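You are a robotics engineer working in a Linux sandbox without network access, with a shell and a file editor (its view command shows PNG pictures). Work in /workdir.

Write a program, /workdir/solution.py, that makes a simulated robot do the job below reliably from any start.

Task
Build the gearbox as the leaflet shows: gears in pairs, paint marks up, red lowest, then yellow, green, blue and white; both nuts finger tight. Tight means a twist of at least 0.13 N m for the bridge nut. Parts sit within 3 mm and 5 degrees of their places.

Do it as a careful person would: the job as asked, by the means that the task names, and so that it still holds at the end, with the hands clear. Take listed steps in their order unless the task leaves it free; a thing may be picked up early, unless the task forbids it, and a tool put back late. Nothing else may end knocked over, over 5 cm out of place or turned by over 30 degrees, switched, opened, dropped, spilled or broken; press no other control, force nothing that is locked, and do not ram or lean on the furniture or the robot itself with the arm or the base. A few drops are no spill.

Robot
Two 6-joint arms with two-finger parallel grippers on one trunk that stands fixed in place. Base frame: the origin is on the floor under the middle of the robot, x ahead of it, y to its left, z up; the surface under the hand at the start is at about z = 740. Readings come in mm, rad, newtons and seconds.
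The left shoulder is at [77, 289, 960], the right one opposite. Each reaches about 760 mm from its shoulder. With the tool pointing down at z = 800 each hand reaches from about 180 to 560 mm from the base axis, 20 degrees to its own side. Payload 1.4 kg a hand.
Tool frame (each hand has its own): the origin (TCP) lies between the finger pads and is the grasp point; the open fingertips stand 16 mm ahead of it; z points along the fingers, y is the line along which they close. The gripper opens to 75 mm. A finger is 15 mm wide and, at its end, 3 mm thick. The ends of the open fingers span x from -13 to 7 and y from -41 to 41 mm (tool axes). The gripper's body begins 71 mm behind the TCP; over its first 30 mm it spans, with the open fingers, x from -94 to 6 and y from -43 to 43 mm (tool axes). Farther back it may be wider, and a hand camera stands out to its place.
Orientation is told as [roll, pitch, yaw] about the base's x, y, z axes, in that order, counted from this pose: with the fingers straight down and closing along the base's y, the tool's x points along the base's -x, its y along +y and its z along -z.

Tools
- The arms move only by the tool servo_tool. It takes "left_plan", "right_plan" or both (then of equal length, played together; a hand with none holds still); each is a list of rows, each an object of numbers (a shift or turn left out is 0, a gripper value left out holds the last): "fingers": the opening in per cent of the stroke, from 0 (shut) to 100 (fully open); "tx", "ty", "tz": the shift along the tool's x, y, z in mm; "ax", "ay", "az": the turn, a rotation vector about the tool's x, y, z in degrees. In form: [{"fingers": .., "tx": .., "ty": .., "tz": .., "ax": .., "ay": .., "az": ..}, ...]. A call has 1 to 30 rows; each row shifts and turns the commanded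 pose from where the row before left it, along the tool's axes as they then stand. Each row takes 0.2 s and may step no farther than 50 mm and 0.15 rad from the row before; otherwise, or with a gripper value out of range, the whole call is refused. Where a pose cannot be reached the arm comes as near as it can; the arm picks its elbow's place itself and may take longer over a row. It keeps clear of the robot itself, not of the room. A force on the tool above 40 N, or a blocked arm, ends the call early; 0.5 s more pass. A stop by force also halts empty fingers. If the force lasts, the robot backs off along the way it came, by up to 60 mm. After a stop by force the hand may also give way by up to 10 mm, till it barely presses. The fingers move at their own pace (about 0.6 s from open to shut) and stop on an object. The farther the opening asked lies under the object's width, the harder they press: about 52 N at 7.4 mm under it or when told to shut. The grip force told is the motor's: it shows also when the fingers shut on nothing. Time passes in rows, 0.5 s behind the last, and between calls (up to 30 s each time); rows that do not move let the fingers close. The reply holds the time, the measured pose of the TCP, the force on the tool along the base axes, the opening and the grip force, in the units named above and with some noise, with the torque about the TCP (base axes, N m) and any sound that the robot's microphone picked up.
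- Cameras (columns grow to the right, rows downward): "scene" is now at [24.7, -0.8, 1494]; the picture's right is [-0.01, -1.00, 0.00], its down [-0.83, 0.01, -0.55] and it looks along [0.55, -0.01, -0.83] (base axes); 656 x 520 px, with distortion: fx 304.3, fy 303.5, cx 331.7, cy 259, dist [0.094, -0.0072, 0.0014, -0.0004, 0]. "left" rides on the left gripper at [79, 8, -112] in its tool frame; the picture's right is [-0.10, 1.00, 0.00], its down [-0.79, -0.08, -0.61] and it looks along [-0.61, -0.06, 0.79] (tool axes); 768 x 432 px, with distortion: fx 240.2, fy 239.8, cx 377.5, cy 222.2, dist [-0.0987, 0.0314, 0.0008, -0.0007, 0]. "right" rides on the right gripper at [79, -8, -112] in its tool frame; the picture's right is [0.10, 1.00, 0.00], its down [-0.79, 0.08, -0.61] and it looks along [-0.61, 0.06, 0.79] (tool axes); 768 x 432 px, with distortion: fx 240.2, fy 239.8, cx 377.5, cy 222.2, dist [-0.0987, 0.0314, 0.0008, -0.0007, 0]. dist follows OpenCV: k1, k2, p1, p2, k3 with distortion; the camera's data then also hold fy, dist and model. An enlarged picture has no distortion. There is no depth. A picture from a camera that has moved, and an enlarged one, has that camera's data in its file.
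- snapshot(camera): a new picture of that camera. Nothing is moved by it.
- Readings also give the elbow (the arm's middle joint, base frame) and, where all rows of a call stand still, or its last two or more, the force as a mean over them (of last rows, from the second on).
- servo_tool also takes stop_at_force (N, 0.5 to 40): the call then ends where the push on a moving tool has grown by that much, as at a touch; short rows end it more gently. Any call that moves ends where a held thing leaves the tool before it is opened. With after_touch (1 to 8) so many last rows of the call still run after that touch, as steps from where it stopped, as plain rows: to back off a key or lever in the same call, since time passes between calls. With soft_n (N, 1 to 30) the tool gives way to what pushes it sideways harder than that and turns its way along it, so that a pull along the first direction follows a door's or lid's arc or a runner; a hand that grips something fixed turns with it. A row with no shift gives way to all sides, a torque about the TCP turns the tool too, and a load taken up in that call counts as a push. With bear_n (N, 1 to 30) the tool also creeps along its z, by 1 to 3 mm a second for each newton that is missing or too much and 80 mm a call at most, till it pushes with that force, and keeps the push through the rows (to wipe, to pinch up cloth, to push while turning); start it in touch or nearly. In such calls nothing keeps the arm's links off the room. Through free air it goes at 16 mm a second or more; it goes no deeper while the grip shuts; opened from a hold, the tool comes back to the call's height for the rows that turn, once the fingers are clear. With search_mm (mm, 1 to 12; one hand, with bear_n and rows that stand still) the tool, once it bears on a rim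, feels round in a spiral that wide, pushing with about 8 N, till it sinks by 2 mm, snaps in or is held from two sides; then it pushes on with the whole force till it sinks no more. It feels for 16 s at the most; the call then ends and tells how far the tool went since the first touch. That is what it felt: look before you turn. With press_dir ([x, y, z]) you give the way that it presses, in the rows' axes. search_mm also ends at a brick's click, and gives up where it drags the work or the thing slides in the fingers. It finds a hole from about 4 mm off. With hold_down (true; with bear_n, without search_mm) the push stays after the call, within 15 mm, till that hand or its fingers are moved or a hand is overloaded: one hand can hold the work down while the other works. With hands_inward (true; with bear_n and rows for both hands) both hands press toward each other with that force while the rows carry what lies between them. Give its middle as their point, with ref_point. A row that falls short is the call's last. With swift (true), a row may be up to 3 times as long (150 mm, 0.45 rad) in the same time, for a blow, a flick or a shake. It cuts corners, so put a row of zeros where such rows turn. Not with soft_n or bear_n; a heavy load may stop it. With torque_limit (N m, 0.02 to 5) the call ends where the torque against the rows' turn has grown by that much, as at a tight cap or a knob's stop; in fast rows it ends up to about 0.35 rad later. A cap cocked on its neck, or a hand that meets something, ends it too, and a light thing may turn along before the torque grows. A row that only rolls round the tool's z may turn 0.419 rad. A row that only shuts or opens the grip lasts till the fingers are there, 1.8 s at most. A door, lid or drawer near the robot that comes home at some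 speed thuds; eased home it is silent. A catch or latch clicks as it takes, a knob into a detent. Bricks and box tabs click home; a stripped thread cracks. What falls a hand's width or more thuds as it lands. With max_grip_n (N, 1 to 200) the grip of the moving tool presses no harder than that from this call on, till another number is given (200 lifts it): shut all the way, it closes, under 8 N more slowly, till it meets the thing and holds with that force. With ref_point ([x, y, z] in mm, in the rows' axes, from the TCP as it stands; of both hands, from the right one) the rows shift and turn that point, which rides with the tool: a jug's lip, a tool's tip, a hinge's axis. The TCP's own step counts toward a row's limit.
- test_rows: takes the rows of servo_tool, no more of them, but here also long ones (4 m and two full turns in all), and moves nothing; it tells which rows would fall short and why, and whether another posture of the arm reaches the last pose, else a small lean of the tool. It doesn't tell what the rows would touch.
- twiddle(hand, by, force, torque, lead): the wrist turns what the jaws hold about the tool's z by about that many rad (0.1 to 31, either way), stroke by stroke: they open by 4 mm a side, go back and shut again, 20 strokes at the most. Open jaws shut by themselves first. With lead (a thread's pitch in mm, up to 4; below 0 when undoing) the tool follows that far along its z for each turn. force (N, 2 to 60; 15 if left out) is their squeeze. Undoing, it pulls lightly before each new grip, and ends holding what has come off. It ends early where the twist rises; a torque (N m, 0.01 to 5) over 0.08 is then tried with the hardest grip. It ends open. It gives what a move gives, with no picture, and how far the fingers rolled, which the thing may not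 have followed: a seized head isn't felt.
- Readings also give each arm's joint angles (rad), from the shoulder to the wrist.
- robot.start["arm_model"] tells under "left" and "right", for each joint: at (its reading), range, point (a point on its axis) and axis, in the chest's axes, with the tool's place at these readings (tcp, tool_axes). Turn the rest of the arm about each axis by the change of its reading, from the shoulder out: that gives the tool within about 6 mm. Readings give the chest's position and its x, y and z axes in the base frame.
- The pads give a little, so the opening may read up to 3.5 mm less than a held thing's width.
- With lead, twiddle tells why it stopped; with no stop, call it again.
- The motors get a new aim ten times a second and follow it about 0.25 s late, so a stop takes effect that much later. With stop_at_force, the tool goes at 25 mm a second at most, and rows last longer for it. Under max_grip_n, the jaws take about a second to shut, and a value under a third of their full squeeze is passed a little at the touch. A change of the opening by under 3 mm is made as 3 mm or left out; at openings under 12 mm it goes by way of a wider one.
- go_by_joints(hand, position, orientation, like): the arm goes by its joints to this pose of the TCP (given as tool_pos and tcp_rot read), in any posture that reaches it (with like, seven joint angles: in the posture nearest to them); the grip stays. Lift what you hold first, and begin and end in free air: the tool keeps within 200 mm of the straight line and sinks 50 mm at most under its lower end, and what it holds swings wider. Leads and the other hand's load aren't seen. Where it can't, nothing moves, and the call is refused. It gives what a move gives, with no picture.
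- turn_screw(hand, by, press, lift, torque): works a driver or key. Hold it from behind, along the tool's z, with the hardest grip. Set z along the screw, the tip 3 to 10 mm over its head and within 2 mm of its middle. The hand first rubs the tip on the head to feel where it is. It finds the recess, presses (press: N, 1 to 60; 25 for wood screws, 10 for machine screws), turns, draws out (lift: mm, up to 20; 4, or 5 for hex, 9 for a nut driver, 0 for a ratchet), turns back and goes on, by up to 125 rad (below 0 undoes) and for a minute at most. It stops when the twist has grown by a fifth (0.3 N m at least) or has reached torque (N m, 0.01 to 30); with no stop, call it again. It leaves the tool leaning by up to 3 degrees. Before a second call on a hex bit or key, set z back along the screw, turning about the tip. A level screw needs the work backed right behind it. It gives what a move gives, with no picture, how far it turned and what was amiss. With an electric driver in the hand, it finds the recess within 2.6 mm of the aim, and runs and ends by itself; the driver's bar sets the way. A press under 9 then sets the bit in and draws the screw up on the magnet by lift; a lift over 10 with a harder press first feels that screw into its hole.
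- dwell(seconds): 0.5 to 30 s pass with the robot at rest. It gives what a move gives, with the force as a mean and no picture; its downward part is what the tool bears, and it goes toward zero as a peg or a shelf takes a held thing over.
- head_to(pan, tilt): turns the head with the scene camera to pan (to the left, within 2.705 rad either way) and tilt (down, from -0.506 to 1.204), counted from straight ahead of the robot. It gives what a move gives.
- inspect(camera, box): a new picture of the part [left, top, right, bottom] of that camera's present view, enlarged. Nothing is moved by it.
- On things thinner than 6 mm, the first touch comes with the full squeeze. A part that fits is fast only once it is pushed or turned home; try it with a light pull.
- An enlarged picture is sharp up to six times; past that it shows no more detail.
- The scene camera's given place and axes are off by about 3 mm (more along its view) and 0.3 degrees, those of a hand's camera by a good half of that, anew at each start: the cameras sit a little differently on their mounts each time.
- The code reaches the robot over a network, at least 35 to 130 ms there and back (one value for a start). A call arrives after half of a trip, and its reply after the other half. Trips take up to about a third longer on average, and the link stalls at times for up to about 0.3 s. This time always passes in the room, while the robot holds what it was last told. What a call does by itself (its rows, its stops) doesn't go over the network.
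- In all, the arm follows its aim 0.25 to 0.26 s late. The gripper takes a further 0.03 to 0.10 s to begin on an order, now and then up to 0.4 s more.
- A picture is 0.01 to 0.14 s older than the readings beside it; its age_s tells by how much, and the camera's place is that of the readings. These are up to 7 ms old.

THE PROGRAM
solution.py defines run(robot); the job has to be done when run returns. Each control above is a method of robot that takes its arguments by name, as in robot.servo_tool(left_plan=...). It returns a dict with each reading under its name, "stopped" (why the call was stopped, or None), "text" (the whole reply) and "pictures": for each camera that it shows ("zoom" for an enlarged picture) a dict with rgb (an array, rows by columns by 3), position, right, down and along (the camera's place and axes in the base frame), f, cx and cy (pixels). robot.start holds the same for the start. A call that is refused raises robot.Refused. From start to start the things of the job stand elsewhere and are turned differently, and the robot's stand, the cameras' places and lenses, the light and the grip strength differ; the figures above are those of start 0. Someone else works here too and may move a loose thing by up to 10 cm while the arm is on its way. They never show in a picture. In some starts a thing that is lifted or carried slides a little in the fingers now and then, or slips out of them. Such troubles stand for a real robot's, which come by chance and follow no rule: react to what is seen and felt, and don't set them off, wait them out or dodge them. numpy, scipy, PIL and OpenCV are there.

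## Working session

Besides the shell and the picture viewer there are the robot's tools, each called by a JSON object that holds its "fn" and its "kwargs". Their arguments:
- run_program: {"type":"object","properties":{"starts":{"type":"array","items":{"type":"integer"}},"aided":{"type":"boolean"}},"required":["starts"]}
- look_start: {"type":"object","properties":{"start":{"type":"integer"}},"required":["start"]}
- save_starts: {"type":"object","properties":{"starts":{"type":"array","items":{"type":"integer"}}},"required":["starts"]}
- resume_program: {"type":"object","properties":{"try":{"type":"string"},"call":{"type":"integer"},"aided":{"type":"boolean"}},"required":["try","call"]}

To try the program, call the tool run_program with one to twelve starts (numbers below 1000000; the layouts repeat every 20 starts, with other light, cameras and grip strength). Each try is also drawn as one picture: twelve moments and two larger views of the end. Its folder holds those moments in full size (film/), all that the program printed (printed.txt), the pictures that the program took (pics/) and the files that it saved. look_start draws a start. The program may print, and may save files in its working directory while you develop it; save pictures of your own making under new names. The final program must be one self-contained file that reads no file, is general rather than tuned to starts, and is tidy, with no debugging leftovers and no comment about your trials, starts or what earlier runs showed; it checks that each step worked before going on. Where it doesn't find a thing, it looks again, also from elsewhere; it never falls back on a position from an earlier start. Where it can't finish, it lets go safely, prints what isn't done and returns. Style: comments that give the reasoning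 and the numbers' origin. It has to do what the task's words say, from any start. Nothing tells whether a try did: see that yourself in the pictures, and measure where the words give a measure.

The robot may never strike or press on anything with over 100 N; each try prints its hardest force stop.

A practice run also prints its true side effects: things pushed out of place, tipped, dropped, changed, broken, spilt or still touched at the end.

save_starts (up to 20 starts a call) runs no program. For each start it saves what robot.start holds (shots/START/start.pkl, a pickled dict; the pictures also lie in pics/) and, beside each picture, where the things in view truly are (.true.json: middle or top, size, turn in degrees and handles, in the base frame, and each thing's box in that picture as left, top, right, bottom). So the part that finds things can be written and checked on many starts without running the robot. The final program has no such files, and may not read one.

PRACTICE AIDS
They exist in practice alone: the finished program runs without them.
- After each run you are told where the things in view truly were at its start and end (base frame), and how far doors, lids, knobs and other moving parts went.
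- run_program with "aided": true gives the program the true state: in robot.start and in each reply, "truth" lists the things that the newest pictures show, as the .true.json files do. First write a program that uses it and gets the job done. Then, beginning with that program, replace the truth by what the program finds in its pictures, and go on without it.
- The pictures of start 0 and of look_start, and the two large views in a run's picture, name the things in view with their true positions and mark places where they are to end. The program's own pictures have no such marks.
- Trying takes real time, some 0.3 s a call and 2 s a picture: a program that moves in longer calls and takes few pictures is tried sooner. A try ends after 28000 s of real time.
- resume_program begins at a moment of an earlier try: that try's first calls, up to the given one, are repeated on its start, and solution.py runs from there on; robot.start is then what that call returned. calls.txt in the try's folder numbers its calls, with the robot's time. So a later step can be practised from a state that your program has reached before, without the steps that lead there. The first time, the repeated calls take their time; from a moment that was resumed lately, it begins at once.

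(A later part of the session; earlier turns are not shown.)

```bash
cd /workdir; cat src/25_arm* src/27_motion*
```

```text
STROKE = 75.0                # the gripper's full opening
# An arm's errors, with how large each may be before any picture is taken: six joint offsets (the
# tool is told to be off by 2 to 6 degrees), the camera's shift and turn on its mount (told: 1.7 mm
# and 0.17 degrees), the give of joints 2 to 5 under their load, in rad per N m, and the play of
# joint 1, which bears no weight, so that its link trails the motor.
ERROR_SPREAD = np.r_[np.radians([3, 2, 2, 3, 3, 4]), [1.7] * 3, [0.003] * 3,
                     3e-4, 3e-4, 3e-3, 3e-3, 1.2e-3]
ERROR_GUESS = np.r_[np.zeros(12), 4e-4, 3e-4, 4e-3, 4e-3, 2.4e-3]
# What the model leaves unexplained in each joint from one posture to the next.
JOINT_SCATTER = np.radians([0.06, 0.04, 0.04, 0.05, 0.07, 0.07])


class Posture:
    """Motor angles, where link 1 lies in its play (-1 to 1), and the load (kg) in the hand."""

    def __init__(self, q, slack=0.0, load=0.0):
        self.q, self.slack, self.load = q, slack, load


class ArmModel:
    """Turns motor angles into the true pose of the tool and of its camera, and back."""

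    def __init__(self, name, start):
        self.name = name
        self.chain = Chain(start["arm_model"][name], np.round(start["chest position"]))
        self.links = self.chain      # `chain` is what the robot reckons with, `links` the true one
        self.errors = ERROR_GUESS.copy()
        self.lens = View(start["pictures"][name])
        p, R = self.chain.tcp, self.chain.R
        self.mount = R.T @ (self.lens.pos - p), R.T @ self.lens.R

    def deviation(self, posture):
        """Link angles minus motor angles."""
        give = np.r_[0, self.errors[12:16], 0] * self.chain.gravity(posture.q, posture.load)
        return self.errors[:6] + give + np.r_[posture.slack * self.errors[16], np.zeros(5)]

    def tool_pose(self, posture):
        return self.links.pose(posture.q + self.deviation(posture))

    def true_mount(self):
        return self.mount[0] + self.errors[6:9], turn(self.errors[9:12]) @ self.mount[1]

    def camera_pose(self, posture):
        (p, R), (shift, axes) = self.tool_pose(posture), self.true_mount()
        return p + R @ shift, R @ axes

    def error_effects(self, posture):
        """How each of the errors shifts and turns the camera."""
        q = posture.q + self.deviation(posture)
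        by_joint = self.links.jacobian(q, self.camera_pose(posture)[0])
        by_load = by_joint * self.chain.gravity(posture.q, posture.load)
        return np.hstack([by_joint, np.kron(np.eye(2), self.links.pose(q)[1]), by_load[:, 1:5],
                          by_joint[:, :1] * posture.slack])

# ------------------------------------------------------------------------------------------------
# Moving an arm to true poses.
# ------------------------------------------------------------------------------------------------
# How far each motor's aim must lead for the joint to slip, from hysteresis loops of small steps.
STICTION = vec(0.0035, 0.010, 0.006, 0.005, 0.004, 0.004)
SOFTNESS = 1 / vec(80, 80, 80, 9, 9, 10)     # rad that a motor yields per N m, from weighed loads
PARK = vec(270, 450, 1000)      # of the left hand: out of the scene camera's view of the mat
ELBOW_OUT = vec(0.3, 0.6, 1.2, 1.0, 1.57, 0.0)      # an ordinary working posture, to solve from


def eased(count):
    """Fractions of a way for so many rows, gentle at both ends."""
    t = np.arange(1, count + 1) / count
    return t if count < 4 else (t + t * t * (3 - 2 * t) * 2) / 3


def paced(first, aims):
    """The aims with more put between them, so that none of the four joints that carry the hand turns
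    fast, least of all near the end, where the soft arm would swing on."""
    path = np.array([first, *aims])
    steps = np.abs(np.diff(path[:, :4], axis=0)).max(1)
    counts = (steps / np.minimum(0.12, 0.04 + 0.4 * (steps.sum() - steps.cumsum()))).astype(int) + 1
    return [aim for a, b, count in zip(path, path[1:], counts) for aim in np.linspace(a, b, count + 1)[1:]]


class Arm(ArmModel):
    def __init__(self, robot, name):
        super().__init__(name, robot.start)
        self.robot = robot
        self.side = 1 if name == "left" else -1
        self.parking = PARK * [1, self.side, 1], tool_axes(0, 0.3)
        self.posture = Posture(self.chain.q0)
        self.bias = np.zeros(6)          # added to the motors' aims, against unforeseen shortfalls
        self.held, self.still = None, False
        self.read(robot.start)
        # The pose that the robot was last sent to, which it does not tell, and the true pose meant.
        self.command, self.goal = self.chain.pose(self.posture.q), (self.p, self.R)

    # -- readings
    def read(self, reply):
        """Takes in a reply.  Its joint angles are rounded to 0.1 degree; the TCP refines them."""
        value = lambda key: np.array(reply[f"{self.name}_{key}"], float)
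        q = value("joint angles")[self.chain.moving]
        p, R = self.chain.pose(q)
        told = Rotation.from_euler("xyz", value("tcp_rot")).as_matrix() @ TOOL_DOWN
        weight = np.r_[[1 / 0.05] * 3, [1 / 6e-4] * 9]
        J = np.vstack([self.chain.jacobian(q), np.eye(6)])
        miss = np.r_[value("tool_pos") - p, turn_of(told @ R.T), np.zeros(6)]
        self.moved_to(q + np.linalg.lstsq(weight[:, None] * J, weight * miss, rcond=None)[0])
        self.gap, self.force = float(value("finger_gap")), value("ft_force")
        self.torque, self.reply = value("torque"), reply

    def moved_to(self, q):
        slack = self.posture.slack - (q[0] - self.posture.q[0]) / max(self.errors[16], 1e-4)
        self.posture = Posture(q, np.clip(slack, -1, 1), self.posture.load)
        self.p, self.R = self.tool_pose(self.posture)

    def rest(self):
        """Waits till the arm has stopped swinging."""
        for _ in range(6):
            if self.still:
                break
            before = self.p
            self.read(self.robot.dwell(seconds=0.5))
            self.still = norm(self.p - before) < 0.5
            if not self.still: note('still moving', self.p - before)  # DEV

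    def look(self, points=None):
        """A picture, free of distortion, of the part of the view that holds these points (or of
        all of it), with the camera where it truly is."""
        self.rest()
        self.lens.pos, self.lens.R = self.camera_pose(self.posture)
        view = View(self.robot.inspect(camera=self.name, box=box_round(self.lens, points))["pictures"]["zoom"])
        view.pos, view.R, view.hand = self.lens.pos, self.lens.R, (self.p, self.R, self.gap, self.held)
        return view

    def sees(self, point):
        """Whether a point lies in the picture of this hand's camera, clear of its rim."""
        self.lens.pos, self.lens.R = self.camera_pose(self.posture)
        return self.lens.inside(self.lens.project(point), 15)

    # -- planning
    def links_for(self, p, R, near=None, bend=0.7):
        """Link angles for a true pose, or None where a joint comes near its limit or the elbow is
        bent less than `bend`; at 0.7 the arm has 14 mm of reach to spare."""
        q, miss = self.links.solve(p, R, ELBOW_OUT if near is None else near)
        low, high = self.chain.limits.T + self.errors[:6]
        return q if miss < 0.2 and q[2] > bend and np.all((q > low + 0.04) & (q < high - 0.04)) else None

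    def poses_to(self, p, R, step, start=None):
        """Poses along a straight line from the last goal, about `step` apart."""
        p0, R0 = self.goal if start is None else start
        spin = turn_of(R @ R0.T)
        count = max(1, int(np.ceil(max(norm(p - p0) / step, norm(spin) / 0.08))))
        return [(p0 + t * (p - p0), turn(t * spin) @ R0) for t in eased(count)]

    def aims_for(self, poses):
        """Motor aims that bring the tool through these true poses, with friction, play and load
        allowed for.  A joint that need not move is aimed where it is, so that friction holds it."""
        aims, way, slack, motors = [], np.zeros(6), self.posture.slack, self.posture.q
        links = passed = motors + self.deviation(self.posture)
        for p, R in poses:
            links = self.links.solve(p, R, links)[0]
            moves = np.abs(links - passed) > 6e-4
            way, passed = np.where(moves, np.sign(links - passed), way), np.where(moves, links, passed)
            slack = -way[0] if way[0] else slack
            motors = links - self.deviation(Posture(motors, slack, self.posture.load))
            burden = self.chain.gravity(motors, self.posture.load) - self.chain.gravity(motors)
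            aims.append(motors + way * STICTION - burden * SOFTNESS + self.bias)
        self.goal, self.expected = poses[-1], motors
        return paced(self.posture.q, aims)

    def rows_for(self, aims, opening=None):
        """servo_tool rows that take the command through these motor aims.  The robot rounds a row to
        0.1 mm and 0.01 degrees, so each row makes up for the rounding of the one before."""
        rows, (p, R) = [], self.command
        for to, axes in map(self.chain.pose, aims):
            for left in range(int(max(norm(to - p) / 48, norm(turn_of(R.T @ axes)) / 0.145)) + 1, 0, -1):
                shift = np.round(R.T @ (to - p) / left, 1)
                spin = np.round(np.degrees(turn_of(R.T @ axes)) / left, 2)
                rows.append(dict(zip(("tx", "ty", "tz", "ax", "ay", "az"), map(float, (*shift, *spin)))))
                p, R = p + R @ shift, R @ turn(np.radians(spin))
        self.command = p, R
        if opening is not None:
            rows[0]["fingers"] = float(np.clip(100 * opening / STROKE, 0, 100))
        return rows

    # -- moving
    def call(self, tool, **arguments):
        """Runs one of the robot's moves.  One that is cut short leaves the command where the arm is."""
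        self.still = False
        try:
            self.read(tool(**arguments))
            why = self.reply["stopped"]
        except self.robot.Refused as refusal:
            why = str(refusal)
        if why:
            self.command, self.goal = self.chain.pose(self.posture.q), (self.p, self.R)
            raise Trouble(f"the {self.name} arm was stopped: {why}")

    def play(self, rows, **options):
        for first in range(0, len(rows), 30):
            self.call(self.robot.servo_tool, **{self.name + "_plan": rows[first:first + 30]}, **options)

    def follow(self, poses, opening=None, learn=0.0, **options):
        """Goes through the poses, and stands for two rows, so that the reading is of an arm at rest.
        In free air, `learn` feeds what it fell short into the bias."""
        self.play(self.rows_for(self.aims_for(poses), opening) + [{"tz": 0.0}] * 2, **options)
        self.bias = np.clip(self.bias + learn * (self.expected - self.posture.q), -0.04, 0.04)

    def go(self, p, R=None, step=25.0, opening=None, learn=0.0):
        self.follow(self.poses_to(p, self.goal[1] if R is None else R, step), opening, learn)

    def settle(self, tolerance):
        """Goes at the last goal again, a few times at most, till the TCP is that near to it."""
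        for _ in range(4):
            if norm(self.p - self.goal[0]) < tolerance:
                break
            note('settle', self.p - self.goal[0])  # DEV
            self.go(*self.goal, learn=0.6)

    def set_fingers(self, opening):
        self.play([{"fingers": 100 * min(opening / STROKE, 1.0)}])

    def bearing_of(self, point):
        """The yaw at which the tool faces away from the shoulder at this point."""
        x, y, _ = point - self.links.points[0]
        return np.arctan2(y, x)

    def anchor(self):
        """Goes to the parking pose by the joints, which puts the motors' command at a known place."""
        (p, R), angles = self.parking, self.reply[f"{self.name}_joint angles"]
        orientation = Rotation.from_matrix(R @ TOOL_DOWN).as_euler("xyz")
        self.call(self.robot.go_by_joints, hand=self.name, position=p.tolist(), orientation=orientation.tolist(),
                  like=list(angles))
        self.command, self.goal, self.bias = (p, R), (self.p, self.R), np.zeros(6)


def box_round(view, points):
    """The box for an enlarged picture that holds these points: sharp up to six times."""
    if points is None:
        return [0, 0, *map(int, view.size)]
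    pixels = np.clip(view.project(points).reshape(-1, 2), 0, view.size)
    low, high = pixels.min(0), pixels.max(0)
    half = np.minimum(np.maximum((high - low) / 2, view.size / 12), view.size / 2)
    middle = np.clip((low + high) / 2, half, view.size - half)
    return [int(x) for x in np.r_[middle - half, middle + half]]
```

```bash
cd /workdir; cat src/30_cal* src/40_fit*
```

```text
# ------------------------------------------------------------------------------------------------
# Self-calibration: the hand cameras see the same corners of the room from many postures, and a
# bundle adjustment finds the joint offsets and camera mounts that make all pictures agree.
# ------------------------------------------------------------------------------------------------
def hand_mask(view):
    """White where a hand camera's whole picture is free of the hand itself."""
    mask = np.full(view.rgb.shape[:2], 255, np.uint8)
    # The fingertips lie just above the picture's middle; the open hand widens below them.
    outline = [(0.37, 0.38), (0.63, 0.38), (0.77, 0.68), (0.72, 1), (0.28, 1), (0.23, 0.68)]
    return cv2.fillPoly(mask, [np.int32(outline * view.size)], 0)


def match_corners(views):
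    """SIFT corners followed over the pictures: picture index, track index and bearing of each."""
    sift = cv2.SIFT_create(contrastThreshold=0.015)
    bearings, looks = [], []
    for view in views:
        keys, look = sift.detectAndCompute(cv2.cvtColor(view.rgb, cv2.COLOR_RGB2GRAY), hand_mask(view))
        # SIFT doubles the picture first, which shifts its corners by a quarter pixel.
        bearings.append(view.bearings(np.array([key.pt for key in keys]) - 0.25))
        looks.append(np.sqrt(look / look.sum(1, keepdims=True)))
    first = np.cumsum([0] + [len(b) for b in bearings])
    links = []
    for i in range(len(views)):
        for j in range(i):
            alike = looks[i] @ looks[j].T
            a, b = np.arange(len(alike)), alike.argmax(1)
            mutual, best = alike.argmax(0)[b] == a, alike[a, b]
            alike[a, b] = -1
            clear = mutual & (1 - best < 0.75 ** 2 * (1 - alike.max(1)))     # Lowe's ratio test
            a, b = a[clear], b[clear]
            if len(a) < 20:
                continue
            x, y = bearings[i][a], bearings[j][b]
            _, fits = cv2.findEssentialMat(x[:, :2] / x[:, 2:], y[:, :2] / y[:, 2:], np.eye(3),
                                           cv2.USAC_MAGSAC, 0.999, 1 / views[i].f[0])
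            if fits is not None and fits.sum() >= 20:
                links.append(np.c_[first[i] + a, first[j] + b][fits[:, 0] > 0])
    if not links:
        raise Trouble("the hand cameras show nothing to calibrate on")
    links = np.vstack(links)
    graph = sparse.coo_matrix((np.ones(len(links)), links.T), shape=(first[-1],) * 2)
    track = connected_components(graph, directed=False)[1]
    picture = np.repeat(np.arange(len(views)), np.diff(first))
    length = np.bincount(track)
    pictures_in = np.bincount(np.unique(np.c_[track, picture], axis=0)[:, 0])
    keep = ((length >= 3) & (length == pictures_in))[track]
    return picture[keep], np.unique(track[keep], return_inverse=True)[1], np.vstack(bearings)[keep]


def summed(index, values, count):
    total = np.zeros((count,) + values.shape[1:])
    np.add.at(total, index, values)
    return total


def triangulate(positions, rays, track, pull=3e-4):
    """The point nearest to each track's rays; rays that hardly cross give one 0.6 m away."""
    count = track.max() + 1
    across = np.eye(3) - rays[:, :, None] * rays[:, None, :]
    A = summed(track, across + pull * np.eye(3), count)
    b = summed(track, np.einsum("nij,nj->ni", across, positions) + pull * (positions + 600 * rays),
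               count)
    return np.linalg.solve(A, b[..., None])[..., 0]


def adjust_bundle(shots, picture, track, bearing):
    """Fits each arm's `errors` to its shots, a list of (arm, posture, view).

    The unknowns are the corners, each picture's own pose, and the arms' errors; each pose is tied
    to what its arm's model gives.  Returns the median miss of a corner in pixels.
    """
    arms = list(dict.fromkeys(arm for arm, _, _ in shots))
    n, m, count, size = len(shots), len(arms), track.max() + 1, len(ERROR_SPREAD)
    focal = shots[0][2].f[0]
    pos, R = map(np.array, zip(*[arm.camera_pose(posture) for arm, posture, _ in shots]))
    corners = None
    for scale in [20] * 5 + [5] * 5 + [2] * 3 + [0] + [2] * 4 + [0.5] * 12:    # px; 0: start anew
        rays = np.einsum("nij,nj->ni", R[picture], bearing)
        if corners is None or not scale:
            corners = triangulate(pos[picture], rays, track)
        if not scale:
            continue
        reach = corners[track] - pos[picture]
        length = np.linalg.norm(reach, axis=1)
        way = reach / length[:, None]
        miss = focal * (way - rays)
        weight = 1 / (scale ** 2 + np.sum(miss ** 2, 1))        # Cauchy: outliers count little
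        Jx = focal * (np.eye(3) - way[:, :, None] * way[:, None, :]) / length[:, None, None]
        Jc = np.concatenate([-Jx, focal * cross_matrix(rays)], 2)
        JxT, JcT = (weight[:, None, None] * J.transpose(0, 2, 1) for J in (Jx, Jc))
        depth = np.bincount(track, length) / np.bincount(track)
        Hx = summed(track, JxT @ Jx, count) + np.eye(3) * (4 / (scale * depth) ** 2)[:, None, None]
        gx = summed(track, np.einsum("nij,nj->ni", JxT, miss), count).ravel()
        rows, cols = np.broadcast_arrays(6 * picture[:, None, None] + np.arange(6)[:, None],
                                         3 * track[:, None, None] + np.arange(3))
        W = sparse.csr_matrix(((JcT @ Jx).ravel(), (rows.ravel(), cols.ravel())),
                              shape=(6 * n, 3 * count))
        Hx_inv = sparse.bsr_matrix((np.linalg.inv(Hx), np.arange(count), np.arange(count + 1)))

        # Normal equations with the corners eliminated, then the ties and the priors on top.
        H, g = np.zeros((6 * n + size * m,) * 2), np.zeros(6 * n + size * m)
        H[:6 * n, :6 * n] = (sparse.block_diag(list(summed(picture, JcT @ Jc, n)))
                             - W @ Hx_inv @ W.T).toarray()
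        g[:6 * n] = (summed(picture, np.einsum("nij,nj->ni", JcT, miss), n).ravel()
                     - W @ (Hx_inv @ gx))
        for i, (arm, posture, _) in enumerate(shots):
            model_pos, model_R = arm.camera_pose(posture)
            by_joint = arm.chain.jacobian(posture.q, model_pos)
            spread = by_joint * JOINT_SCATTER @ (by_joint * JOINT_SCATTER).T
            tie = np.linalg.inv(spread + np.diag(np.repeat([0.2, 3e-4], 3) ** 2))
            J = np.hstack([np.eye(6), -arm.error_effects(posture)])
            index = np.r_[6 * i + np.arange(6), 6 * n + size * arms.index(arm) + np.arange(size)]
            H[np.ix_(index, index)] += J.T @ tie @ J
            g[index] += J.T @ tie @ np.r_[pos[i] - model_pos, turn_of(R[i] @ model_R.T)]
        prior = np.tile(ERROR_SPREAD, m) ** -2.0
        H[6 * n:, 6 * n:] += np.diag(prior)
        g[6 * n:] += prior * np.concatenate([arm.errors - ERROR_GUESS for arm in arms])

        step = -np.linalg.solve(H, g)
        moves = step[:6 * n].reshape(n, 6)
        shift = -(Hx_inv @ (gx + W.T @ step[:6 * n])).reshape(-1, 3)
        corners += shift * np.minimum(1, 0.3 * depth / (np.linalg.norm(shift, axis=1) + 1e-9))[:, None]
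        pos, R = pos + moves[:, :3], Rotation.from_rotvec(moves[:, 3:]).as_matrix() @ R
        for arm, change in zip(arms, step[6 * n:].reshape(m, size)):
            arm.errors = arm.errors + change
    adjust_bundle.dev = (pos, R, corners, np.sqrt(np.diag(np.linalg.inv(H)))[6 * n:].reshape(m, size))  # DEV
    return float(np.median(np.linalg.norm(miss, axis=1)))


# ------------------------------------------------------------------------------------------------
# Finding a thing of known shape in a picture, by laying its edges on the picture's edges.
# ------------------------------------------------------------------------------------------------
def line_rows(a, b, m, n):
    count = int(2.5 * np.sqrt(norm(b - a)))
    rows = np.tile([a, unit(b - a), 0 * a, m, n], (count, 1, 1))
    rows[:, 0] += (np.arange(count)[:, None] + 0.5) / count * (b - a)
    return rows


class Shape:
    """The edges of a thing in its own frame: z up its axis, from the middle of its top face.

    rims:   (radius, z, face, y): circles; face is +1 or -1 where the plain top face lies outside
            or inside the circle, else 0.
    tubes:  (inner radius, outer radius, low z, high z): they give silhouettes and hide edges.
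    lines:  (start, end, normal of one face, normal of the other): straight edges.
    period: the turn about z after which it looks the same; 0 for a round thing.
    """

    def __init__(self, rims=(), tubes=(), lines=(), silhouettes=True, period=0.0):
        self.rims, self.tubes, self.silhouettes, self.period = rims, tubes, silhouettes, period
        # A row for each point: its place, tangent, way into the top face, and its faces' normals.
        rows = [np.zeros((0, 5, 3)), *(line_rows(*line) for line in lines)]
        for radius, z, face, *y in rims:
            out = heading(np.linspace(0, 2 * np.pi, int(30 + 2 * radius), endpoint=False))
            rows.append(np.stack([vec(0, sum(y), z) + radius * out, np.cross(UP, out), face * out, 0 * out, 0 * out], 1))
        self.rows = np.vstack(rows)

    def round_part(self):
        """The edges that stay where they are as the thing turns about its z."""
        return Shape([rim for rim in self.rims if not any(rim[3:])], self.tubes, (), self.silhouettes)

    def edges(self, eye):
        """Points on the edges seen from `eye`, their tangents, and the way into the top face."""
        rows = [self.rows[np.einsum("nij,nj->ni", self.rows[:, 3:], eye - self.rows[:, 0]).max(1) >= 0]]
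        for _, radius, low, high in self.tubes if self.silhouettes else ():
            graze = np.arccos(min(radius / norm(eye[:2]), 1))
            for out in heading(np.arctan2(eye[1], eye[0]) + vec(-graze, graze)):
                rows.append(line_rows(radius * out + low * UP, radius * out + high * UP, out, out))
        rows = np.vstack(rows)
        return rows[~self.hides(rows[:, 0], eye), :3].transpose(1, 0, 2)

    def hides(self, points, eye, margin=-0.35):
        """Whether the ray from each point to the eye passes through one of the tubes."""
        ray, hidden = eye - points, np.zeros(len(points), bool)
        nearest = -np.sum(points[:, :2] * ray[:, :2], 1) / np.sum(ray[:, :2] ** 2, 1)
        for inner, outer, low, high in self.tubes:
            t = (vec(low - margin, high + margin)[:, None] - points[:, 2]) / ray[:, 2]
            t = np.clip(np.sort(t, 0), 0, 1)
            t = np.vstack([t, np.clip(nearest, *t)])
            radii = np.linalg.norm(points[:, :2] + t[..., None] * ray[:, :2], axis=2)
            hidden |= (t[1] > t[0]) & (radii.min(0) < outer + margin) & (radii.max(0) > inner - margin)
        return hidden

    def corners(self, margin):
        """The corners of a box round the edges."""
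        points = np.vstack([self.edges(vec(1e-3, 0, 1e3))[0], self.edges(vec(1e3, 0, 1e2))[0]])
        return np.array(list(product(*zip(points.min(0) - margin, points.max(0) + margin))))


def in_fingers(local, gap, margin):
    """Whether points (tool axes) lie in a finger: 3 mm thick and 12 mm wide at its end, from where
    it thickens by a third of its length and widens at 45 degrees on the side away from the camera."""
    x, y, back = local[..., 0], np.abs(local[..., 1]) - gap / 2, 16 - local[..., 2]
    return ((back > -margin) & (x < 7 + margin) & (x > -5 - back - margin)
            & (y > -margin) & (y < 4 + back / 3 + margin))


def behind_hand(view, points):
    """Which points are hidden in a hand camera's picture by the fingers or by what they hold."""
    if view.hand is None:
        return np.zeros(len(points), bool)
    p, R, gap, held = view.hand
    rays = points[:, None] + np.linspace(0.01, 0.9, 60)[:, None] * (view.pos - points)[:, None]
    hidden = in_fingers((rays - p) @ R, gap, 0.5).any(1)
    if held is not None:
        pose = held.pose.moved(p, R)
        for y, radius, low, high in held.part.blocks:
            block, middle = Shape(tubes=[(-1, radius, low, high)]), pose.point((0, y, 0))
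            hidden |= block.hides((points - middle) @ pose.R, (view.pos - middle) @ pose.R, margin=1.0)
    return hidden


class Pose:
    """Where a thing is: position and axes, with the covariance of their shift and turn."""

    def __init__(self, p, R=np.eye(3), shift=0.0, tilt=0.0, spin=0.0):
        self.p, self.R, self.cov, self.support = np.array(p, float), R, np.zeros((6, 6)), 0.0
        self.cov = self.loosened(shift, tilt, spin).cov

    def loosened(self, shift, tilt=0.0, spin=0.0):
        """The same pose, less sure by so much; `shift` is one number or one for each axis."""
        pose, along = copy(self), np.outer(self.R[:, 2], self.R[:, 2])
        pose.cov = self.cov + 1e-9 * np.eye(6)
        pose.cov[:3, :3] += np.diag(np.broadcast_to(shift, 3) ** 2.0)
        pose.cov[3:, 3:] += tilt ** 2 * (np.eye(3) - along) + spin ** 2 * along
        return pose

    def moved(self, p, R):
        """This pose, told in a frame that lies at p with the axes R, in the outer frame."""
        pose, both = copy(self), np.kron(np.eye(2), R)
        pose.p, pose.R, pose.cov = p + R @ self.p, R @ self.R, both @ self.cov @ both.T
        return pose

    def at(self, local, R=np.eye(3)):
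        """The pose of another frame on the same thing."""
        pose, lever = copy(self), np.eye(6)
        pose.p, pose.R = self.point(local), self.R @ R
        lever[:3, 3:] = -cross_matrix(pose.p - self.p)
        pose.cov = lever @ self.cov @ lever.T
        return pose

    def seen_from(self, p, R):
        return self.moved(-R.T @ p, R.T)

    def point(self, local):
        return self.p + np.asarray(local, float) @ self.R.T

    @property
    def axis(self):
        return self.R[:, 2]


def visible_edges(shape, view, p, R):
    """A shape's edges in a picture: the points, their pixels, the edges' normals in the picture,
    and which of them bound the top face (their normals point away from it)."""
    points, tangents, inward = (x @ R.T for x in shape.edges((view.pos - p) @ R))
    points = points + p
    pixels = view.project(points)
    normals = unit((view.project(points + 0.01 * tangents) - pixels)[:, ::-1] * [1, -1])
    facing = np.sum((view.project(points + 0.01 * inward) - pixels) * normals, 1)
    normals[facing > 0] *= -1
    seen = view.inside(pixels, 4) & ~behind_hand(view, points)
    return points[seen], pixels[seen], normals[seen], inward.any(1)[seen]


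@lru_cache(maxsize=4)
def gradients(view, blur):
    image = cv2.GaussianBlur(view.image, (0, 0), blur)
    return [cv2.Sobel(image, cv2.CV_32F, *order, scale=0.125) for order in ((1, 0), (0, 1))]


@lru_cache(maxsize=8)
def edge_field(view, blur):
    """The direction of the edge at each pixel as a doubled angle, of length 1 where it is clear."""
    gx, gy = gradients(view, max(0.6 * blur, 0.8))
    xx, yy, xy = (np.sum(a * b, 2) for a, b in ((gx, gx), (gy, gy), (gx, gy)))
    field = np.dstack([xx - yy, 2 * xy]) / (xx + yy + (8 / (blur + 1.5)) ** 2)[..., None]
    return cv2.GaussianBlur(field, (0, 0), 0.5 * blur)


def edge_scores(shape, view, p, R, shifts, blur, spins=None):
    """How well a shape's edges run along the picture's when it is shifted so from p, and turned by
    these small rotation vectors."""
    points, _, normals, _ = visible_edges(shape, view, p, R)
    if len(points) < 12:
        return np.full(shifts.shape[:-1], -1.0)
    some = np.linspace(0, len(points) - 1, min(len(points), 100)).astype(int)
    doubled = np.c_[normals[:, 0] ** 2 - normals[:, 1] ** 2, 2 * normals.prod(1)][some]
    moved = points[some] + shifts[..., None, :]
    if spins is not None:
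        moved += (points[some] - points.mean(0)) @ cross_matrix(-spins)
    return np.sum(sample(edge_field(view, round(blur, 1)), view.project(moved)) * doubled, -1).mean(-1)


def peaks(score, count):
    """The flat indices of the highest local maxima of a map."""
    index = np.flatnonzero((score == cv2.dilate(score, np.ones((3, 3)))) & (score > -0.5))
    return index[np.argsort(-score.flat[index])][:count]


def rough_places(shape, view, prior, R, count):
    """The best few positions on a grid over all that the prior allows (three deviations): across
    the picture, and in as many layers of depth as make a difference to the thing's size in it."""
    cov, ray = prior.cov[:3, :3], prior.p - view.pos
    J = (view.project(prior.p + 0.01 * np.eye(3)) - view.project(prior.p)).T / 0.01
    spread = J @ cov @ J.T + 1e-3 * np.eye(2)
    step = max(0.6 * view.scale(prior.p), 1.0, np.linalg.det(spread) ** 0.25 / 12)
    reach = np.ceil(np.minimum(3 * np.sqrt(np.diag(spread)) / step, 60)).astype(int)
    grid = step * np.stack(np.mgrid[-reach[0]:reach[0] + 1, -reach[1]:reach[1] + 1], -1)
    pull = grid @ np.linalg.inv(spread)
    deep = (ray @ np.linalg.solve(cov, ray)) ** -0.5         # as a share of the distance
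    pixels = visible_edges(shape, view, prior.p, R)[1]
    layers = min(int(2 * deep * np.abs(pixels - view.project(prior.p)).max(initial=0) / step), 6)
    depths = np.arange(-layers, layers + 1)[:, None, None] * 3 / (layers + 0.5)
    shifts = (pull @ J @ cov + ray) * (1 + deep * depths[..., None]) - ray
    score = (np.array([edge_scores(shape, view, prior.p, R, layer, step) for layer in shifts])
             - 0.004 * (np.sum(pull * grid, -1) + depths ** 2))
    shifts = np.take_along_axis(shifts, score.argmax(0)[None, :, :, None], 0)
    return prior.p + shifts.reshape(-1, 3)[peaks(score.max(0), count)]


def nearest_edges(view, pixels, normals, on_face, reach):
    """How far along its normal each point finds an edge, and how clear that edge is (0 to 1)."""
    steps = np.linspace(-2, 2, 25) * reach
    where = pixels[:, None] + steps[:, None] * normals[:, None]
    gx, gy = (sample(slope, where) for slope in gradients(view, 1.0))
    nx, ny = normals.T[:, :, None, None]
    across, along = (np.sum(g ** 2, 2) for g in (gx * nx + gy * ny, gx * ny - gy * nx))
    strength = np.sqrt(np.maximum(across - 3 * along, 0))
    before, here, after = strength[:, :-2], strength[:, 1:-1], strength[:, 2:]
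    clear = (here >= before) * (here > after) * here ** 2 / (here ** 2 + 1.5 ** 2)
    if on_face.any():
        # Of the two edges of a chamfer, the one counts that has the top face's colour behind it.
        behind = view.sample(where[on_face, 1:-1] - 2.2 * normals[on_face, None])
        face = np.median(behind[:, 5:10].reshape(-1, 3), 0)
        unlike = np.linalg.norm(behind - face, axis=2) / (12 + 0.12 * norm(face))
        clear[on_face] *= 0.25 + 0.75 / (1 + unlike ** 2)
    best = np.argmax(clear * here ** 0.3 * np.exp(-0.5 * (steps[1:-1] / reach) ** 2), 1)
    before, here, after, clear = (x[np.arange(len(best)), best] for x in (before, here, after, clear))
    between = 0.5 * (after - before) / np.maximum(2 * here - before - after, 1e-6)
    return steps[1:-1][best] + np.clip(between, -1, 1) * (steps[1] - steps[0]), clear


def refined(shape, view, prior, p, R):
    """Gauss-Newton steps that lay the edges on ever nearer edges of the picture."""
    pose, sureness = copy(prior), np.linalg.inv(prior.cov)
    for reach in (1.0, 0.8, 0.6, 0.5, 0.4, 0.3, 0.3, 0.3):       # mm
        points, pixels, normals, on_face = visible_edges(shape, view, p, R)
        if len(points) < 12:
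            return prior
        reach = max(reach * view.scale(p), 0.9 + reach)
        miss, clear = nearest_edges(view, pixels, normals, on_face, reach)
        weight = clear / (1 + (2 * miss / reach) ** 2) ** 2
        by_shift = np.einsum("nkj,nj->nk", view.project(points[:, None] + 0.01 * np.eye(3))
                             - pixels[:, None], normals) / 0.01
        J = np.hstack([by_shift, np.cross(points - p, by_shift)])
        # Neighbouring points err alike, so they are counted as ten, each good to 0.6 px.
        JT = J.T * weight * 10 / len(points) / 0.6 ** 2
        pose.cov = np.linalg.inv(JT @ J + sureness)
        step = pose.cov @ (JT @ miss - sureness @ np.r_[p - prior.p, turn_of(R @ prior.R.T)])
        p, R = p + step[:3], turn(step[3:]) @ R
    pose.p, pose.R = p, R
    pose.support = np.sum(clear * (np.abs(miss) < 0.6 * reach)) / (len(points) + 10)
    return pose


def fit(shape, view, prior, turns=((0, 0, 0),)):
    """The pose at which a shape fits a picture best, starting from these turns of the prior.
    Its `support` is the share of its edges that the picture shows."""
    # Distance is told by apparent size, which blur and chamfers falsify by some tenths of a per
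    # cent; the fit takes that as extra freedom, and what it used of it is taken out afterwards.
    ray, loose = np.r_[prior.p - view.pos, 0, 0, 0], copy(prior)
    loose.cov, loose.support = prior.cov + np.outer(ray, ray) * 0.004 ** 2, 0.0
    starts = [(p, R) for R in (turn(rotvec) @ prior.R for rotvec in turns)
              for p in rough_places(shape, view, loose, R, 3 if len(turns) < 3 else 1)]
    pose = max([loose] + [refined(shape, view, loose, p, R) for p, R in starts],
               key=lambda pose: pose.support)
    gain = prior.cov @ np.linalg.inv(loose.cov)
    step = gain @ np.r_[pose.p - prior.p, turn_of(pose.R @ prior.R.T)]
    pose.p, pose.R = prior.p + step[:3], turn(step[3:]) @ prior.R
    pose.cov = prior.cov - gain @ prior.cov + gain @ pose.cov @ gain.T
    return pose
```

```bash
cd /workdir; cat src/45_parts* src/50_survey* src/55_room*
```

```text
# ------------------------------------------------------------------------------------------------
# The kit's parts.  Their sizes were measured in the hand cameras' pictures.
# ------------------------------------------------------------------------------------------------
MAT = 752.0                  # the mat's top; the frame is levelled so that it lies there
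THIN, THICK = 8.5, 11.0      # the shafts' radii
SHAFT_LENGTH = 155.0
BEARING_TOP, SHAFT_TOP, STUD_TOP = MAT + 30, MAT + 160, MAT + 174
SHOULDER, BRIDGE_TOP = MAT + 146.5, MAT + 158.5      # the bridge lies on the posts' shoulders
# The base and the bridge have their origin on the thick shaft's axis and y toward the thin one's.
SHAFT_AT, STUD_AT = {THIN: 62.0, THICK: 0.0}, {THIN: 125.0, THICK: -75.0}
BRIDGE_MIDDLE, BRIDGE_SIZE = vec(0, 25, 0), vec(44, 232, 12)
NUT_FLATS, NUT_HEIGHT, PITCH = 17.0, 13.0, 1.5


def prism(corners, height):
    """The top and upright edges of a prism over these corners, given counter-clockwise."""
    corners = np.array(corners, float)
    following = np.roll(corners, -1, 0)
    sides = unit(np.cross(following - corners, UP))
    return ([(a, b, UP, side) for a, b, side in zip(corners, following, sides)]
            + [(a, a - height * UP, m, n) for a, m, n in zip(corners, sides, np.roll(sides, 1, 0))])


def gear_shape(bore, pitch_radius):
    return Shape([(bore + 1.5, 0, 1), (bore + 6.0, 0, -1)],
                 [(bore + 0.5, bore + 6.5, -7, 0), (bore + 0.5, pitch_radius + 2, -19, -7)], silhouettes=False)


def toothed_shape(bore, teeth):
    """A gear as seen from any side.  The teeth are trapezoids, 2 pi mm apart on the pitch circle."""
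    corners = np.array([(teeth + out) * heading((2 * np.pi * k + along) / teeth) for k in range(teeth)
                        for out, along in ((-2.45, -1.9), (1.55, -0.85), (1.55, 0.85), (-2.45, 1.9))])
    lines = [(a + z * UP, b + z * UP, way * UP, way * UP)
             for a, b in zip(corners, np.roll(corners, -1, 0)) for z, way in ((-7.5, 1), (-19, -1))]
    lines += [(tip - 7.5 * UP, tip - 19 * UP, unit(tip), unit(tip)) for tip in corners[1::4]]
    return Shape([*gear_shape(bore, teeth).rims, (bore + 1.0, -19, 0)],
                 [(bore + 0.5, bore + 6.5, -7, 0), (bore + 0.5, teeth - 2.5, -19, -7.5)], lines,
                 silhouettes=False, period=2 * np.pi / teeth)


def ring_shape(bore, radius, height):
    return Shape([(bore + 1.0, 0, 1), (radius - 0.4, 0, -1), (radius, 0.4 - height, 0)],
                 [(bore + 0.6, radius, -height, 0)])


def shaft_top_shape(radius, length):
    return Shape([(radius - 2, 0, -1), (radius, -2, 0)], [(-1, radius, -length, -2)])


def shaft_foot_shape(radius, length):
    return Shape([(radius, 2, 0)], [(-1, radius, 2, length)])


def shaft_shape(radius):
    """A shaft as seen from any side; it is told in pieces so that its flanks count the most."""
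    cuts = np.linspace(2 - SHAFT_LENGTH, -2, 6)
    return Shape([(radius - 2, 0, 0), (radius, -2, 0), (radius, cuts[0], 0), (radius - 2, -SHAFT_LENGTH, 0)],
                 [(-1, radius, low, high) for low, high in zip(cuts, cuts[1:])])


def bearing_shape(bore):
    return Shape([(bore + 4.05, 0, 1), (bore + 8.95, 0, -1)])


STUD_SHAPE = Shape([(4, 0, -1), (5, -1.8, 0), (8.7, -27, 0)], [(-1, 5, -27, -1.5), (-1, 9, -50, -27.5)])
STUD_TIP = Shape(STUD_SHAPE.rims[:2], [(-1, 5, -15, -1.5)])      # what stands out of the bridge
NUT_SHAPE = Shape([(5.25, 0, 1), (11, -12.7, 0), (5.25, -13, 0)], [(5, 8.4, -11, 0), (5, 11, -13, -11)],
                  prism(NUT_FLATS / np.sqrt(3) * heading(np.arange(6) * np.pi / 3), 10.5),
                  silhouettes=False, period=np.pi / 3)
BRIDGE_SHAPE = Shape([(radius, 1, 0, y) for bore, y in SHAFT_AT.items() for radius in (bore + 0.7, bore + 5.6)]
                     + [(6.3, 0, 0, y) for y in STUD_AT.values()],
                     lines=prism(BRIDGE_MIDDLE + BRIDGE_SIZE / 2 * [[1, 1, 0], [-1, 1, 0], [-1, -1, 0], [1, -1, 0]], 12),
                     period=2 * np.pi)
# Either end of the bridge, from the middle of its stud hole, with y toward the other end.
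BRIDGE_END = Shape([(6.3, 0, 0)], lines=prism([(-22, 60, 0), (-22, -16, 0), (22, -16, 0), (22, 60, 0)], 12)[:3])

# Top faces as the cameras show them: a colour, and the range of its brightest channel.
TINTS = {"red": ((200, 70, 68), 60, 255), "yellow": ((205, 180, 55), 70, 255),
         "green": ((55, 150, 85), 50, 255), "blue": ((65, 108, 200), 60, 255),
         "white": ((210, 210, 210), 125, 255), "black": ((40, 40, 44), 0, 95),
         "brass": ((170, 135, 55), 40, 255), "steel": ((150, 150, 155), 40, 255)}


class Part:
    """A part of the kit.  `height` is that of its top face when it stands on the mat; the fingers
    take it by `width`, down to `depth` under that face; its tint shows on a circle of radius
    `mark`; `blocks` are cylinders (y, radius, low z, high z) that hold it; `leads` are the points
    of its underside that have to find their way when it is put in place."""

    def __init__(self, name, shape, height, width, depth, tint, mark, blocks, bore=0.0, mass=0.0, teeth=0, whole=None):
        self.name, self.shape, self.height, self.width, self.depth = name, shape, height, width, depth
        self.tint, self.mark = tint, mark * heading(np.arange(12) * np.pi / 6)
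        self.blocks, self.bore, self.mass, self.teeth = np.array(blocks, float), bore, mass, teeth
        self.leads, self.middle = -height * UP[None], vec(0, self.blocks[:, 0].mean(), 0)
        self.whole, self.pose, self.placed = whole or shape, None, False

    def belongs(self, onto, station, level, seated=None):
        """Tells its place in the gearbox: on which other part, at which y of the base, with its top
        at which height, and the edges that it shows there."""
        self.onto, self.station, self.level, self.seated = onto, station, level, seated or self.shape
        return self

    def outline(self):
        return self.seated if self.placed else self.shape


def steel(radius, bore, height):
    """The mass (kg) of a steel ring."""
    return 7.85e-6 * np.pi * (radius ** 2 - bore ** 2) * height


def ring(name, bore, radius, height, tint):
    return Part(name, ring_shape(bore, radius, height), height, 2 * radius, height - 1, tint, bore + 3,
                [(0, radius, -height, 0)], bore, steel(radius, bore, height))


def gear(name, bore, teeth, tint):
    """The gears are of module 2, so the number of teeth is also the pitch radius.  They are taken
    by the hub, which stands 7 mm high."""
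    return Part(name, gear_shape(bore, teeth), 19, 2 * bore + 13, 7, tint, bore + 3.7,
                [(0, teeth + 2, -19, -7), (0, bore + 6.5, -7, 0)], bore, steel(teeth - 1, bore, 12), teeth,
                toothed_shape(bore, teeth))


def side_of_kit(bore, size, finish):
    """The bearing, shaft, rings, stud and nut of one side of the gearbox, from the bottom up."""
    bearing = Part(f"{size} bearing", bearing_shape(bore), BEARING_TOP - MAT, 0, 0, "black", bore + 6.5,
                   [(0, bore + 18.5, -30, 0)], bore).belongs(None, SHAFT_AT[bore], BEARING_TOP)
    shaft = Part(f"{size} shaft", shaft_top_shape(bore, 120), SHAFT_LENGTH, 2 * bore, 30, "steel", 3,
                 [(0, bore, -SHAFT_LENGTH, 0)], bore, steel(bore, 0, SHAFT_LENGTH), whole=shaft_shape(bore))
    shaft.belongs(bearing, SHAFT_AT[bore], SHAFT_TOP, shaft_top_shape(bore, 12))
    rings = [ring(f"{size} collar", bore, bore + 8, 8, "brass"),
             *(gear(f"{tint} {finish} gear", bore, teeth if bore == THIN else 62 - teeth, tint)
               for tint, teeth in (("red", 18), ("yellow", 22), ("green", 26), ("blue", 30), ("white", 34))),
             ring(f"{size} sleeve", bore, bore + 5.5, 12, "black")]
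    for part, level in zip(rings, BEARING_TOP + np.cumsum([part.height for part in rings])):
        hiding = [*part.shape.tubes, (-1, bore + 1, 0, SHAFT_TOP - level)]
        part.belongs(shaft, SHAFT_AT[bore], level, Shape(part.shape.rims, hiding, silhouettes=False))
    stud = Part(f"stud by the {size} shaft", STUD_SHAPE, STUD_TOP - MAT, 0, 0, "steel", 2,
                [(0, 5, -50, 0), (0, 9, -STUD_TOP + MAT, SHOULDER - STUD_TOP)]).belongs(None, STUD_AT[bore], STUD_TOP)
    nut = Part(f"nut by the {size} shaft", NUT_SHAPE, NUT_HEIGHT, NUT_FLATS, 9, "brass", 7, [(0, 11, -13, 0)],
               mass=0.02).belongs(stud, STUD_AT[bore], BRIDGE_TOP + NUT_HEIGHT)
    bearing.placed = stud.placed = True      # they are of a piece with the base
    return bearing, shaft, rings, stud, nut


class Kit:
    """All the parts; `order` is that in which the leaflet has them put in place."""

    def __init__(self):
        self.bearings, self.shafts, rings, self.studs, self.nuts = zip(side_of_kit(THIN, "thin", "bright"),
                                                                       side_of_kit(THICK, "thick", "dark"))
        self.rings = [part for pair in zip(*rings) for part in pair]
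        self.gears = [part for part in self.rings if part.teeth]
        self.bridge = Part("bridge", BRIDGE_SHAPE, 12, 44, 11, "brass", THICK + 3.2,
                           [(y, 24, -12, 0) for y in np.linspace(-72, 122, 11)], mass=0.27).belongs(None, 0, BRIDGE_TOP)
        self.bridge.leads = np.array([(0, y, -12) for y in STUD_AT.values()])
        self.order = [*self.shafts, *self.rings, self.bridge, *self.nuts]
        self.parts = [*self.bearings, *self.studs, *self.order]


# ------------------------------------------------------------------------------------------------
# Finding the parts.  A tile is a picture and the area (x0, x1, y0, y1) of the table that it shows.
# ------------------------------------------------------------------------------------------------
TABLE = (280, 660, -450, 450)        # all of the table that the hands reach


def tint_likeness(colours, tint):
    """0 to 1: by hue and saturation, which the light changes little, and a wide range of shade."""
    colour, darkest, brightest = TINTS[tint]
    chroma = lambda c: (c + 10) / np.sum(c + 10, -1, keepdims=True)
    shade = colours.max(-1)
    astray = np.maximum(darkest - shade, 0) + np.maximum(shade - brightest, 0)
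    unlike = np.sum((chroma(colours) - chroma(vec(*colour))) ** 2, -1)
    return np.exp(-0.5 * (unlike / 0.11 ** 2 + (astray / 20) ** 2))


def toothed(view, pose, teeth):
    """0 to 1: how much of the flicker along a gear's pitch circle has the rhythm of its teeth."""
    angles = np.arange(360) * np.pi / 180
    grey = view.colours(pose.point(teeth * heading(angles) - 7 * UP)).mean(1)
    power = np.abs(np.fft.rfft(grey)) ** 2
    return power[teeth - 1:teeth + 2].sum() / (power[12:60].sum() + 1e4)


def likeness(part, view, pose, by_teeth=False):
    """0 to 1: how surely the thing that was fitted at this pose is that part."""
    if part.shape is BRIDGE_SHAPE:       # its outline is its own, and its bushes turn pale in glare
        return pose.support
    value = pose.support * np.median(tint_likeness(view.colours(pose.point(part.mark)), part.tint))
    return value * min(1, 0.1 + 2 * toothed(view, pose, part.teeth)) if by_teeth and part.teeth else value


def search(part, tiles):
    """Where pictures show a part standing upright, as (pose, picture), the likeliest first.  The tint
    picks the places at which the edges are tried."""
    step, shape, rough, found = 1.5, part.outline(), [], []
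    for view, area in tiles:
        x, y = np.mgrid[area[0]:area[1]:step, area[2]:area[3]:step]
        places = np.dstack([x, y, np.full_like(x, part.level if part.placed else MAT + part.height)])
        middle, pixels = places.mean((0, 1)), view.project(places[:, :, None] + part.mark[::3])
        likely = (tint_likeness(view.sample(pixels), part.tint).mean(-1) > 0.4) & view.inside(pixels).all(-1)
        score = np.full(x.shape, -1.0)
        score[likely] = edge_scores(shape.round_part(), view, middle, np.eye(3),
                                    places[likely] - middle, step * view.scale(middle))
        rough += [(score.flat[i], view, places.reshape(-1, 3)[i]) for i in peaks(score, 5)]
    for _, view, p in sorted(rough, key=lambda r: -r[0])[:10]:
        turns = [turn(spin * UP) for spin in np.arange(0, shape.period or 0.01, 0.05)]
        R = max(turns, key=lambda R: edge_scores(shape, view, p, R, np.zeros(3), step * view.scale(p)))
        pose = fit(shape, view, Pose(p, R, (1.5, 1.5, 0.3), 0.005, 0.1))
        found.append((likeness(part, view, pose, by_teeth=True), Pose(pose.p, pose.R), view))
    return [(pose, view) for value, pose, view in sorted(found, key=lambda f: -f[0]) if value > 0.3]


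def areas(rows, columns):
    xs, ys = np.linspace(*TABLE[:2], rows + 1), np.linspace(*TABLE[2:], columns + 1)
    return [(*xs[i:i + 2], *ys[j:j + 2]) for i, j in product(range(rows), range(columns))]


def scene_tiles(robot, rows, columns, pan=0.0, tilt=1.0):
    """The table in so many enlarged pictures of the scene camera."""
    robot.head_to(pan=pan, tilt=tilt)
    lens, tiles = View(robot.snapshot(camera="scene")["pictures"]["scene"]), []
    for area in areas(rows, columns):
        corners = list(product(area[:2] + vec(-25, 25), area[2:] + vec(-25, 25), (MAT, SHAFT_TOP + 5)))
        tiles.append((View(robot.inspect(camera="scene", box=box_round(lens, corners))["pictures"]["zoom"]), area))
    return tiles


def hand_tiles(arm):
    """What a hand's camera shows well of the table, in areas small enough to be seen from one angle."""
    view, cells = arm.look(), areas(4, 9)
    middles = np.array([(np.mean(cell[:2]), np.mean(cell[2:]), MAT + 15) for cell in cells])
    shown = view.inside(view.project(middles), 20) & ~behind_hand(view, middles)
    return [(view, cell) for cell, middle, seen in zip(cells, middles, shown) if seen and view.scale(middle) > 0.55]


def observe(arm, shape, prior, turns=((0, 0, 0),)):
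    """Takes an enlarged picture of where a thing should be, and fits its shape there."""
    spread = 2.5 * np.sqrt(np.diag(prior.cov)[:3])
    view = arm.look(prior.point(shape.corners(4)) + np.array(list(product(*zip(-spread, spread)))) @ prior.R.T)
    return fit(shape, view, prior, turns), view


def sight(arm, part, prior, shape=None, turns=((0, 0, 0),)):
    """Measures a part where it should be; what does not show is looked at again from higher up."""
    for rise, enough in ((0, 0.25), (15, 0.15)):     # a part gives 0.3 to 0.8, an empty place under 0.1
        if rise:
            arm.go(arm.goal[0] + rise * UP, step=8)
        pose, view = observe(arm, shape or part.outline(), prior, turns)
        note('   like', part.name, '%.2f' % likeness(part, view, pose))  # DEV
        if likeness(part, view, pose) > enough:
            part.pose = pose
            return pose
    raise Trouble(f"the {part.name} is not to be seen where it should be")


# ------------------------------------------------------------------------------------------------
# Keeping clear.  What stands on the mat is a list of upright cylinders (x, y, radius, top), and
# what moves is a cloud of spheres (x, y, z, radius).
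# ------------------------------------------------------------------------------------------------
EMPTY = np.zeros((0, 4))


def spheres_along(a, b, radius, pitch=7.0):
    a, b = np.asarray(a, float), np.asarray(b, float)
    return np.linspace(np.r_[a, radius], np.r_[b, radius], int(norm(b - a) / pitch) + 2)


@lru_cache(maxsize=64)
def hand_spheres(gap, side):
    """The hand in the tool's axes, measured in the other hand's pictures: the fingers, which widen
    and thicken toward the body, the body's face, its motor, and the camera on its bar."""
    cloud = []
    for back, sign in product(np.linspace(0, 78, 13), (-1, 1)):
        far, thick = np.interp(back, (0, 42, 58, 66), (-5, -43, -70, -100)), 3 + back / 3
        for y in (gap / 2, gap / 2 + thick):
            cloud.append(spheres_along((7, sign * y, 16 - back), (far, sign * y, 16 - back), 0))
    cloud += [spheres_along((5, y, -67), (-92, y, -67), 5) for y in np.linspace(-38, 38, 11)]
    cloud += [spheres_along((-44, 0, -95), (-44, 0, -190), 32, 15),
              spheres_along((0, 8 * side, -123), (88, 8 * side, -123), 8),
              spheres_along((86, 8 * side, -120), (90, 8 * side, -124), 19)]
    return np.vstack(cloud)


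def placed(spheres, p, R):
    return np.c_[p + spheres[:, :3] @ R.T, spheres[:, 3]]


def points_of(part):
    """Points on a part's sides and underside, in its own frame, as spheres of no size."""
    cloud = []
    for y, radius, low, high in part.blocks:
        circles = [(radius, z) for z in np.arange(low, high, 15)]
        for r, z in circles + [(r, low) for r in np.arange(0.1, radius - 4, 9)]:
            cloud.append(vec(0, y, z) + r * heading(np.arange(0, 2 * np.pi, 8 / r)))
    return np.pad(np.vstack(cloud), ((0, 0), (0, 1)))


def cylinders_of(blocks, pose):
    """Cylinders that hold these blocks; a block that lies or leans is covered by a row of them."""
    if abs(pose.axis[2]) > 0.99:
        return [(*pose.point((0, y, high))[:2], radius, max(pose.point([(0, y, low), (0, y, high)])[:, 2]))
                for y, radius, low, high in blocks]
    return [(x, y, r, z + r) for at, radius, low, high in blocks
            for x, y, z, r in spheres_along(*pose.point([(0, at, low), (0, at, high)]), radius)]


def distance(spheres, cylinders):
    """The least distance between a cloud and the cylinders; below 0 where they overlap."""
    aside = np.linalg.norm(spheres[:, None, :2] - cylinders[:, :2], axis=2) - cylinders[:, 2]
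    above = spheres[:, 2:3] - cylinders[:, 3]
    apart = np.hypot(np.maximum(aside, 0), np.maximum(above, 0)) + np.minimum(np.maximum(aside, above), 0)
    return float(np.min(apart - spheres[:, 3:]))


def clearance(arm, poses, gap, cylinders, cargo=EMPTY, bend=0.7, floor=-np.inf):
    """How near hand, forearm and cargo come to the cylinders in these poses; -inf out of reach.
    It looks no further once the room is under `floor`."""
    least, links, hand = np.inf, None, np.vstack([hand_spheres(round(gap), arm.side), cargo])
    for p, R in poses:
        links = arm.links_for(p, R, links, bend)
        if links is None:
            return -np.inf
        elbow, wrist = arm.links.frames(links)[2][2:4]
        motors = spheres_along(p + R @ vec(-44, 0, -166), wrist, 50, 25)
        cloud = np.vstack([placed(hand, p, R), motors, spheres_along(elbow, wrist, 45, 30)])
        least = min(least, distance(cloud, cylinders))
        if least < floor:
            break
    return least


def detours(p0, R0, p, R):
    """Ways between two poses as lists of legs, the shortest first: straight, over what is between
    them, or round it on the near or the far side."""
    ways = []
    for option in product((0, 15, 30, 50, 80, 120, 170, 230), (0, -60, -130, 60, 120), (0, 0.5), (0, -0.5, 0.5)):
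        rise, aside, arch, early = option
        a, b = (at_height(end, max(end[2], min(p0[2], p[2]) + rise)) for end in (p0, p))
        via = (a + b) / 2 + vec(aside, 0, arch * abs(a[2] - b[2])), turn((0.5 + early) * turn_of(R @ R0.T)) @ R0
        corners = [(p0, R0), (a, R0), via, (b, R), (p, R)] if any(option) else [(p0, R0), (p, R)]
        legs = [(a, b) for a, b in zip(corners, corners[1:]) if norm(a[0] - b[0]) + norm(a[1] - b[1]) > 1e-3]
        ways.append((sum(norm(a[0] - b[0]) for a, b in legs) + 20 * abs(early), legs))
    return [legs for _, legs in sorted(ways, key=lambda way: way[0])]


def route(arm, p, R, gap, cylinders, cargo):
    """Poses that lead to p, R by the shortest way that has room to spare, else by the roomiest."""
    bend = min(0.55, (arm.posture.q + arm.deviation(arm.posture))[2] - 0.15)     # it may begin stretched
    room_at = lambda poses, floor: clearance(arm, poses, gap, cylinders, cargo, bend, floor)
    ends = min(room_at([end], -np.inf) for end in (arm.goal, (p, R)))    # no way has more room
    most, best = min(0, ends - 3), None
    for legs in detours(*arm.goal, p, R):
        room = room_at([pose for a, b in legs for pose in arm.poses_to(*b, 12, a)], most + 0.5)
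        if room > most + 0.5:
            most, best = room, [pose for a, b in legs for pose in arm.poses_to(*b, 30, a)] or [(p, R)]
        if most > min(18, ends - 2):
            break
    if best is None:
        raise Trouble(f"the {arm.name} hand finds no free way")
    return best
```

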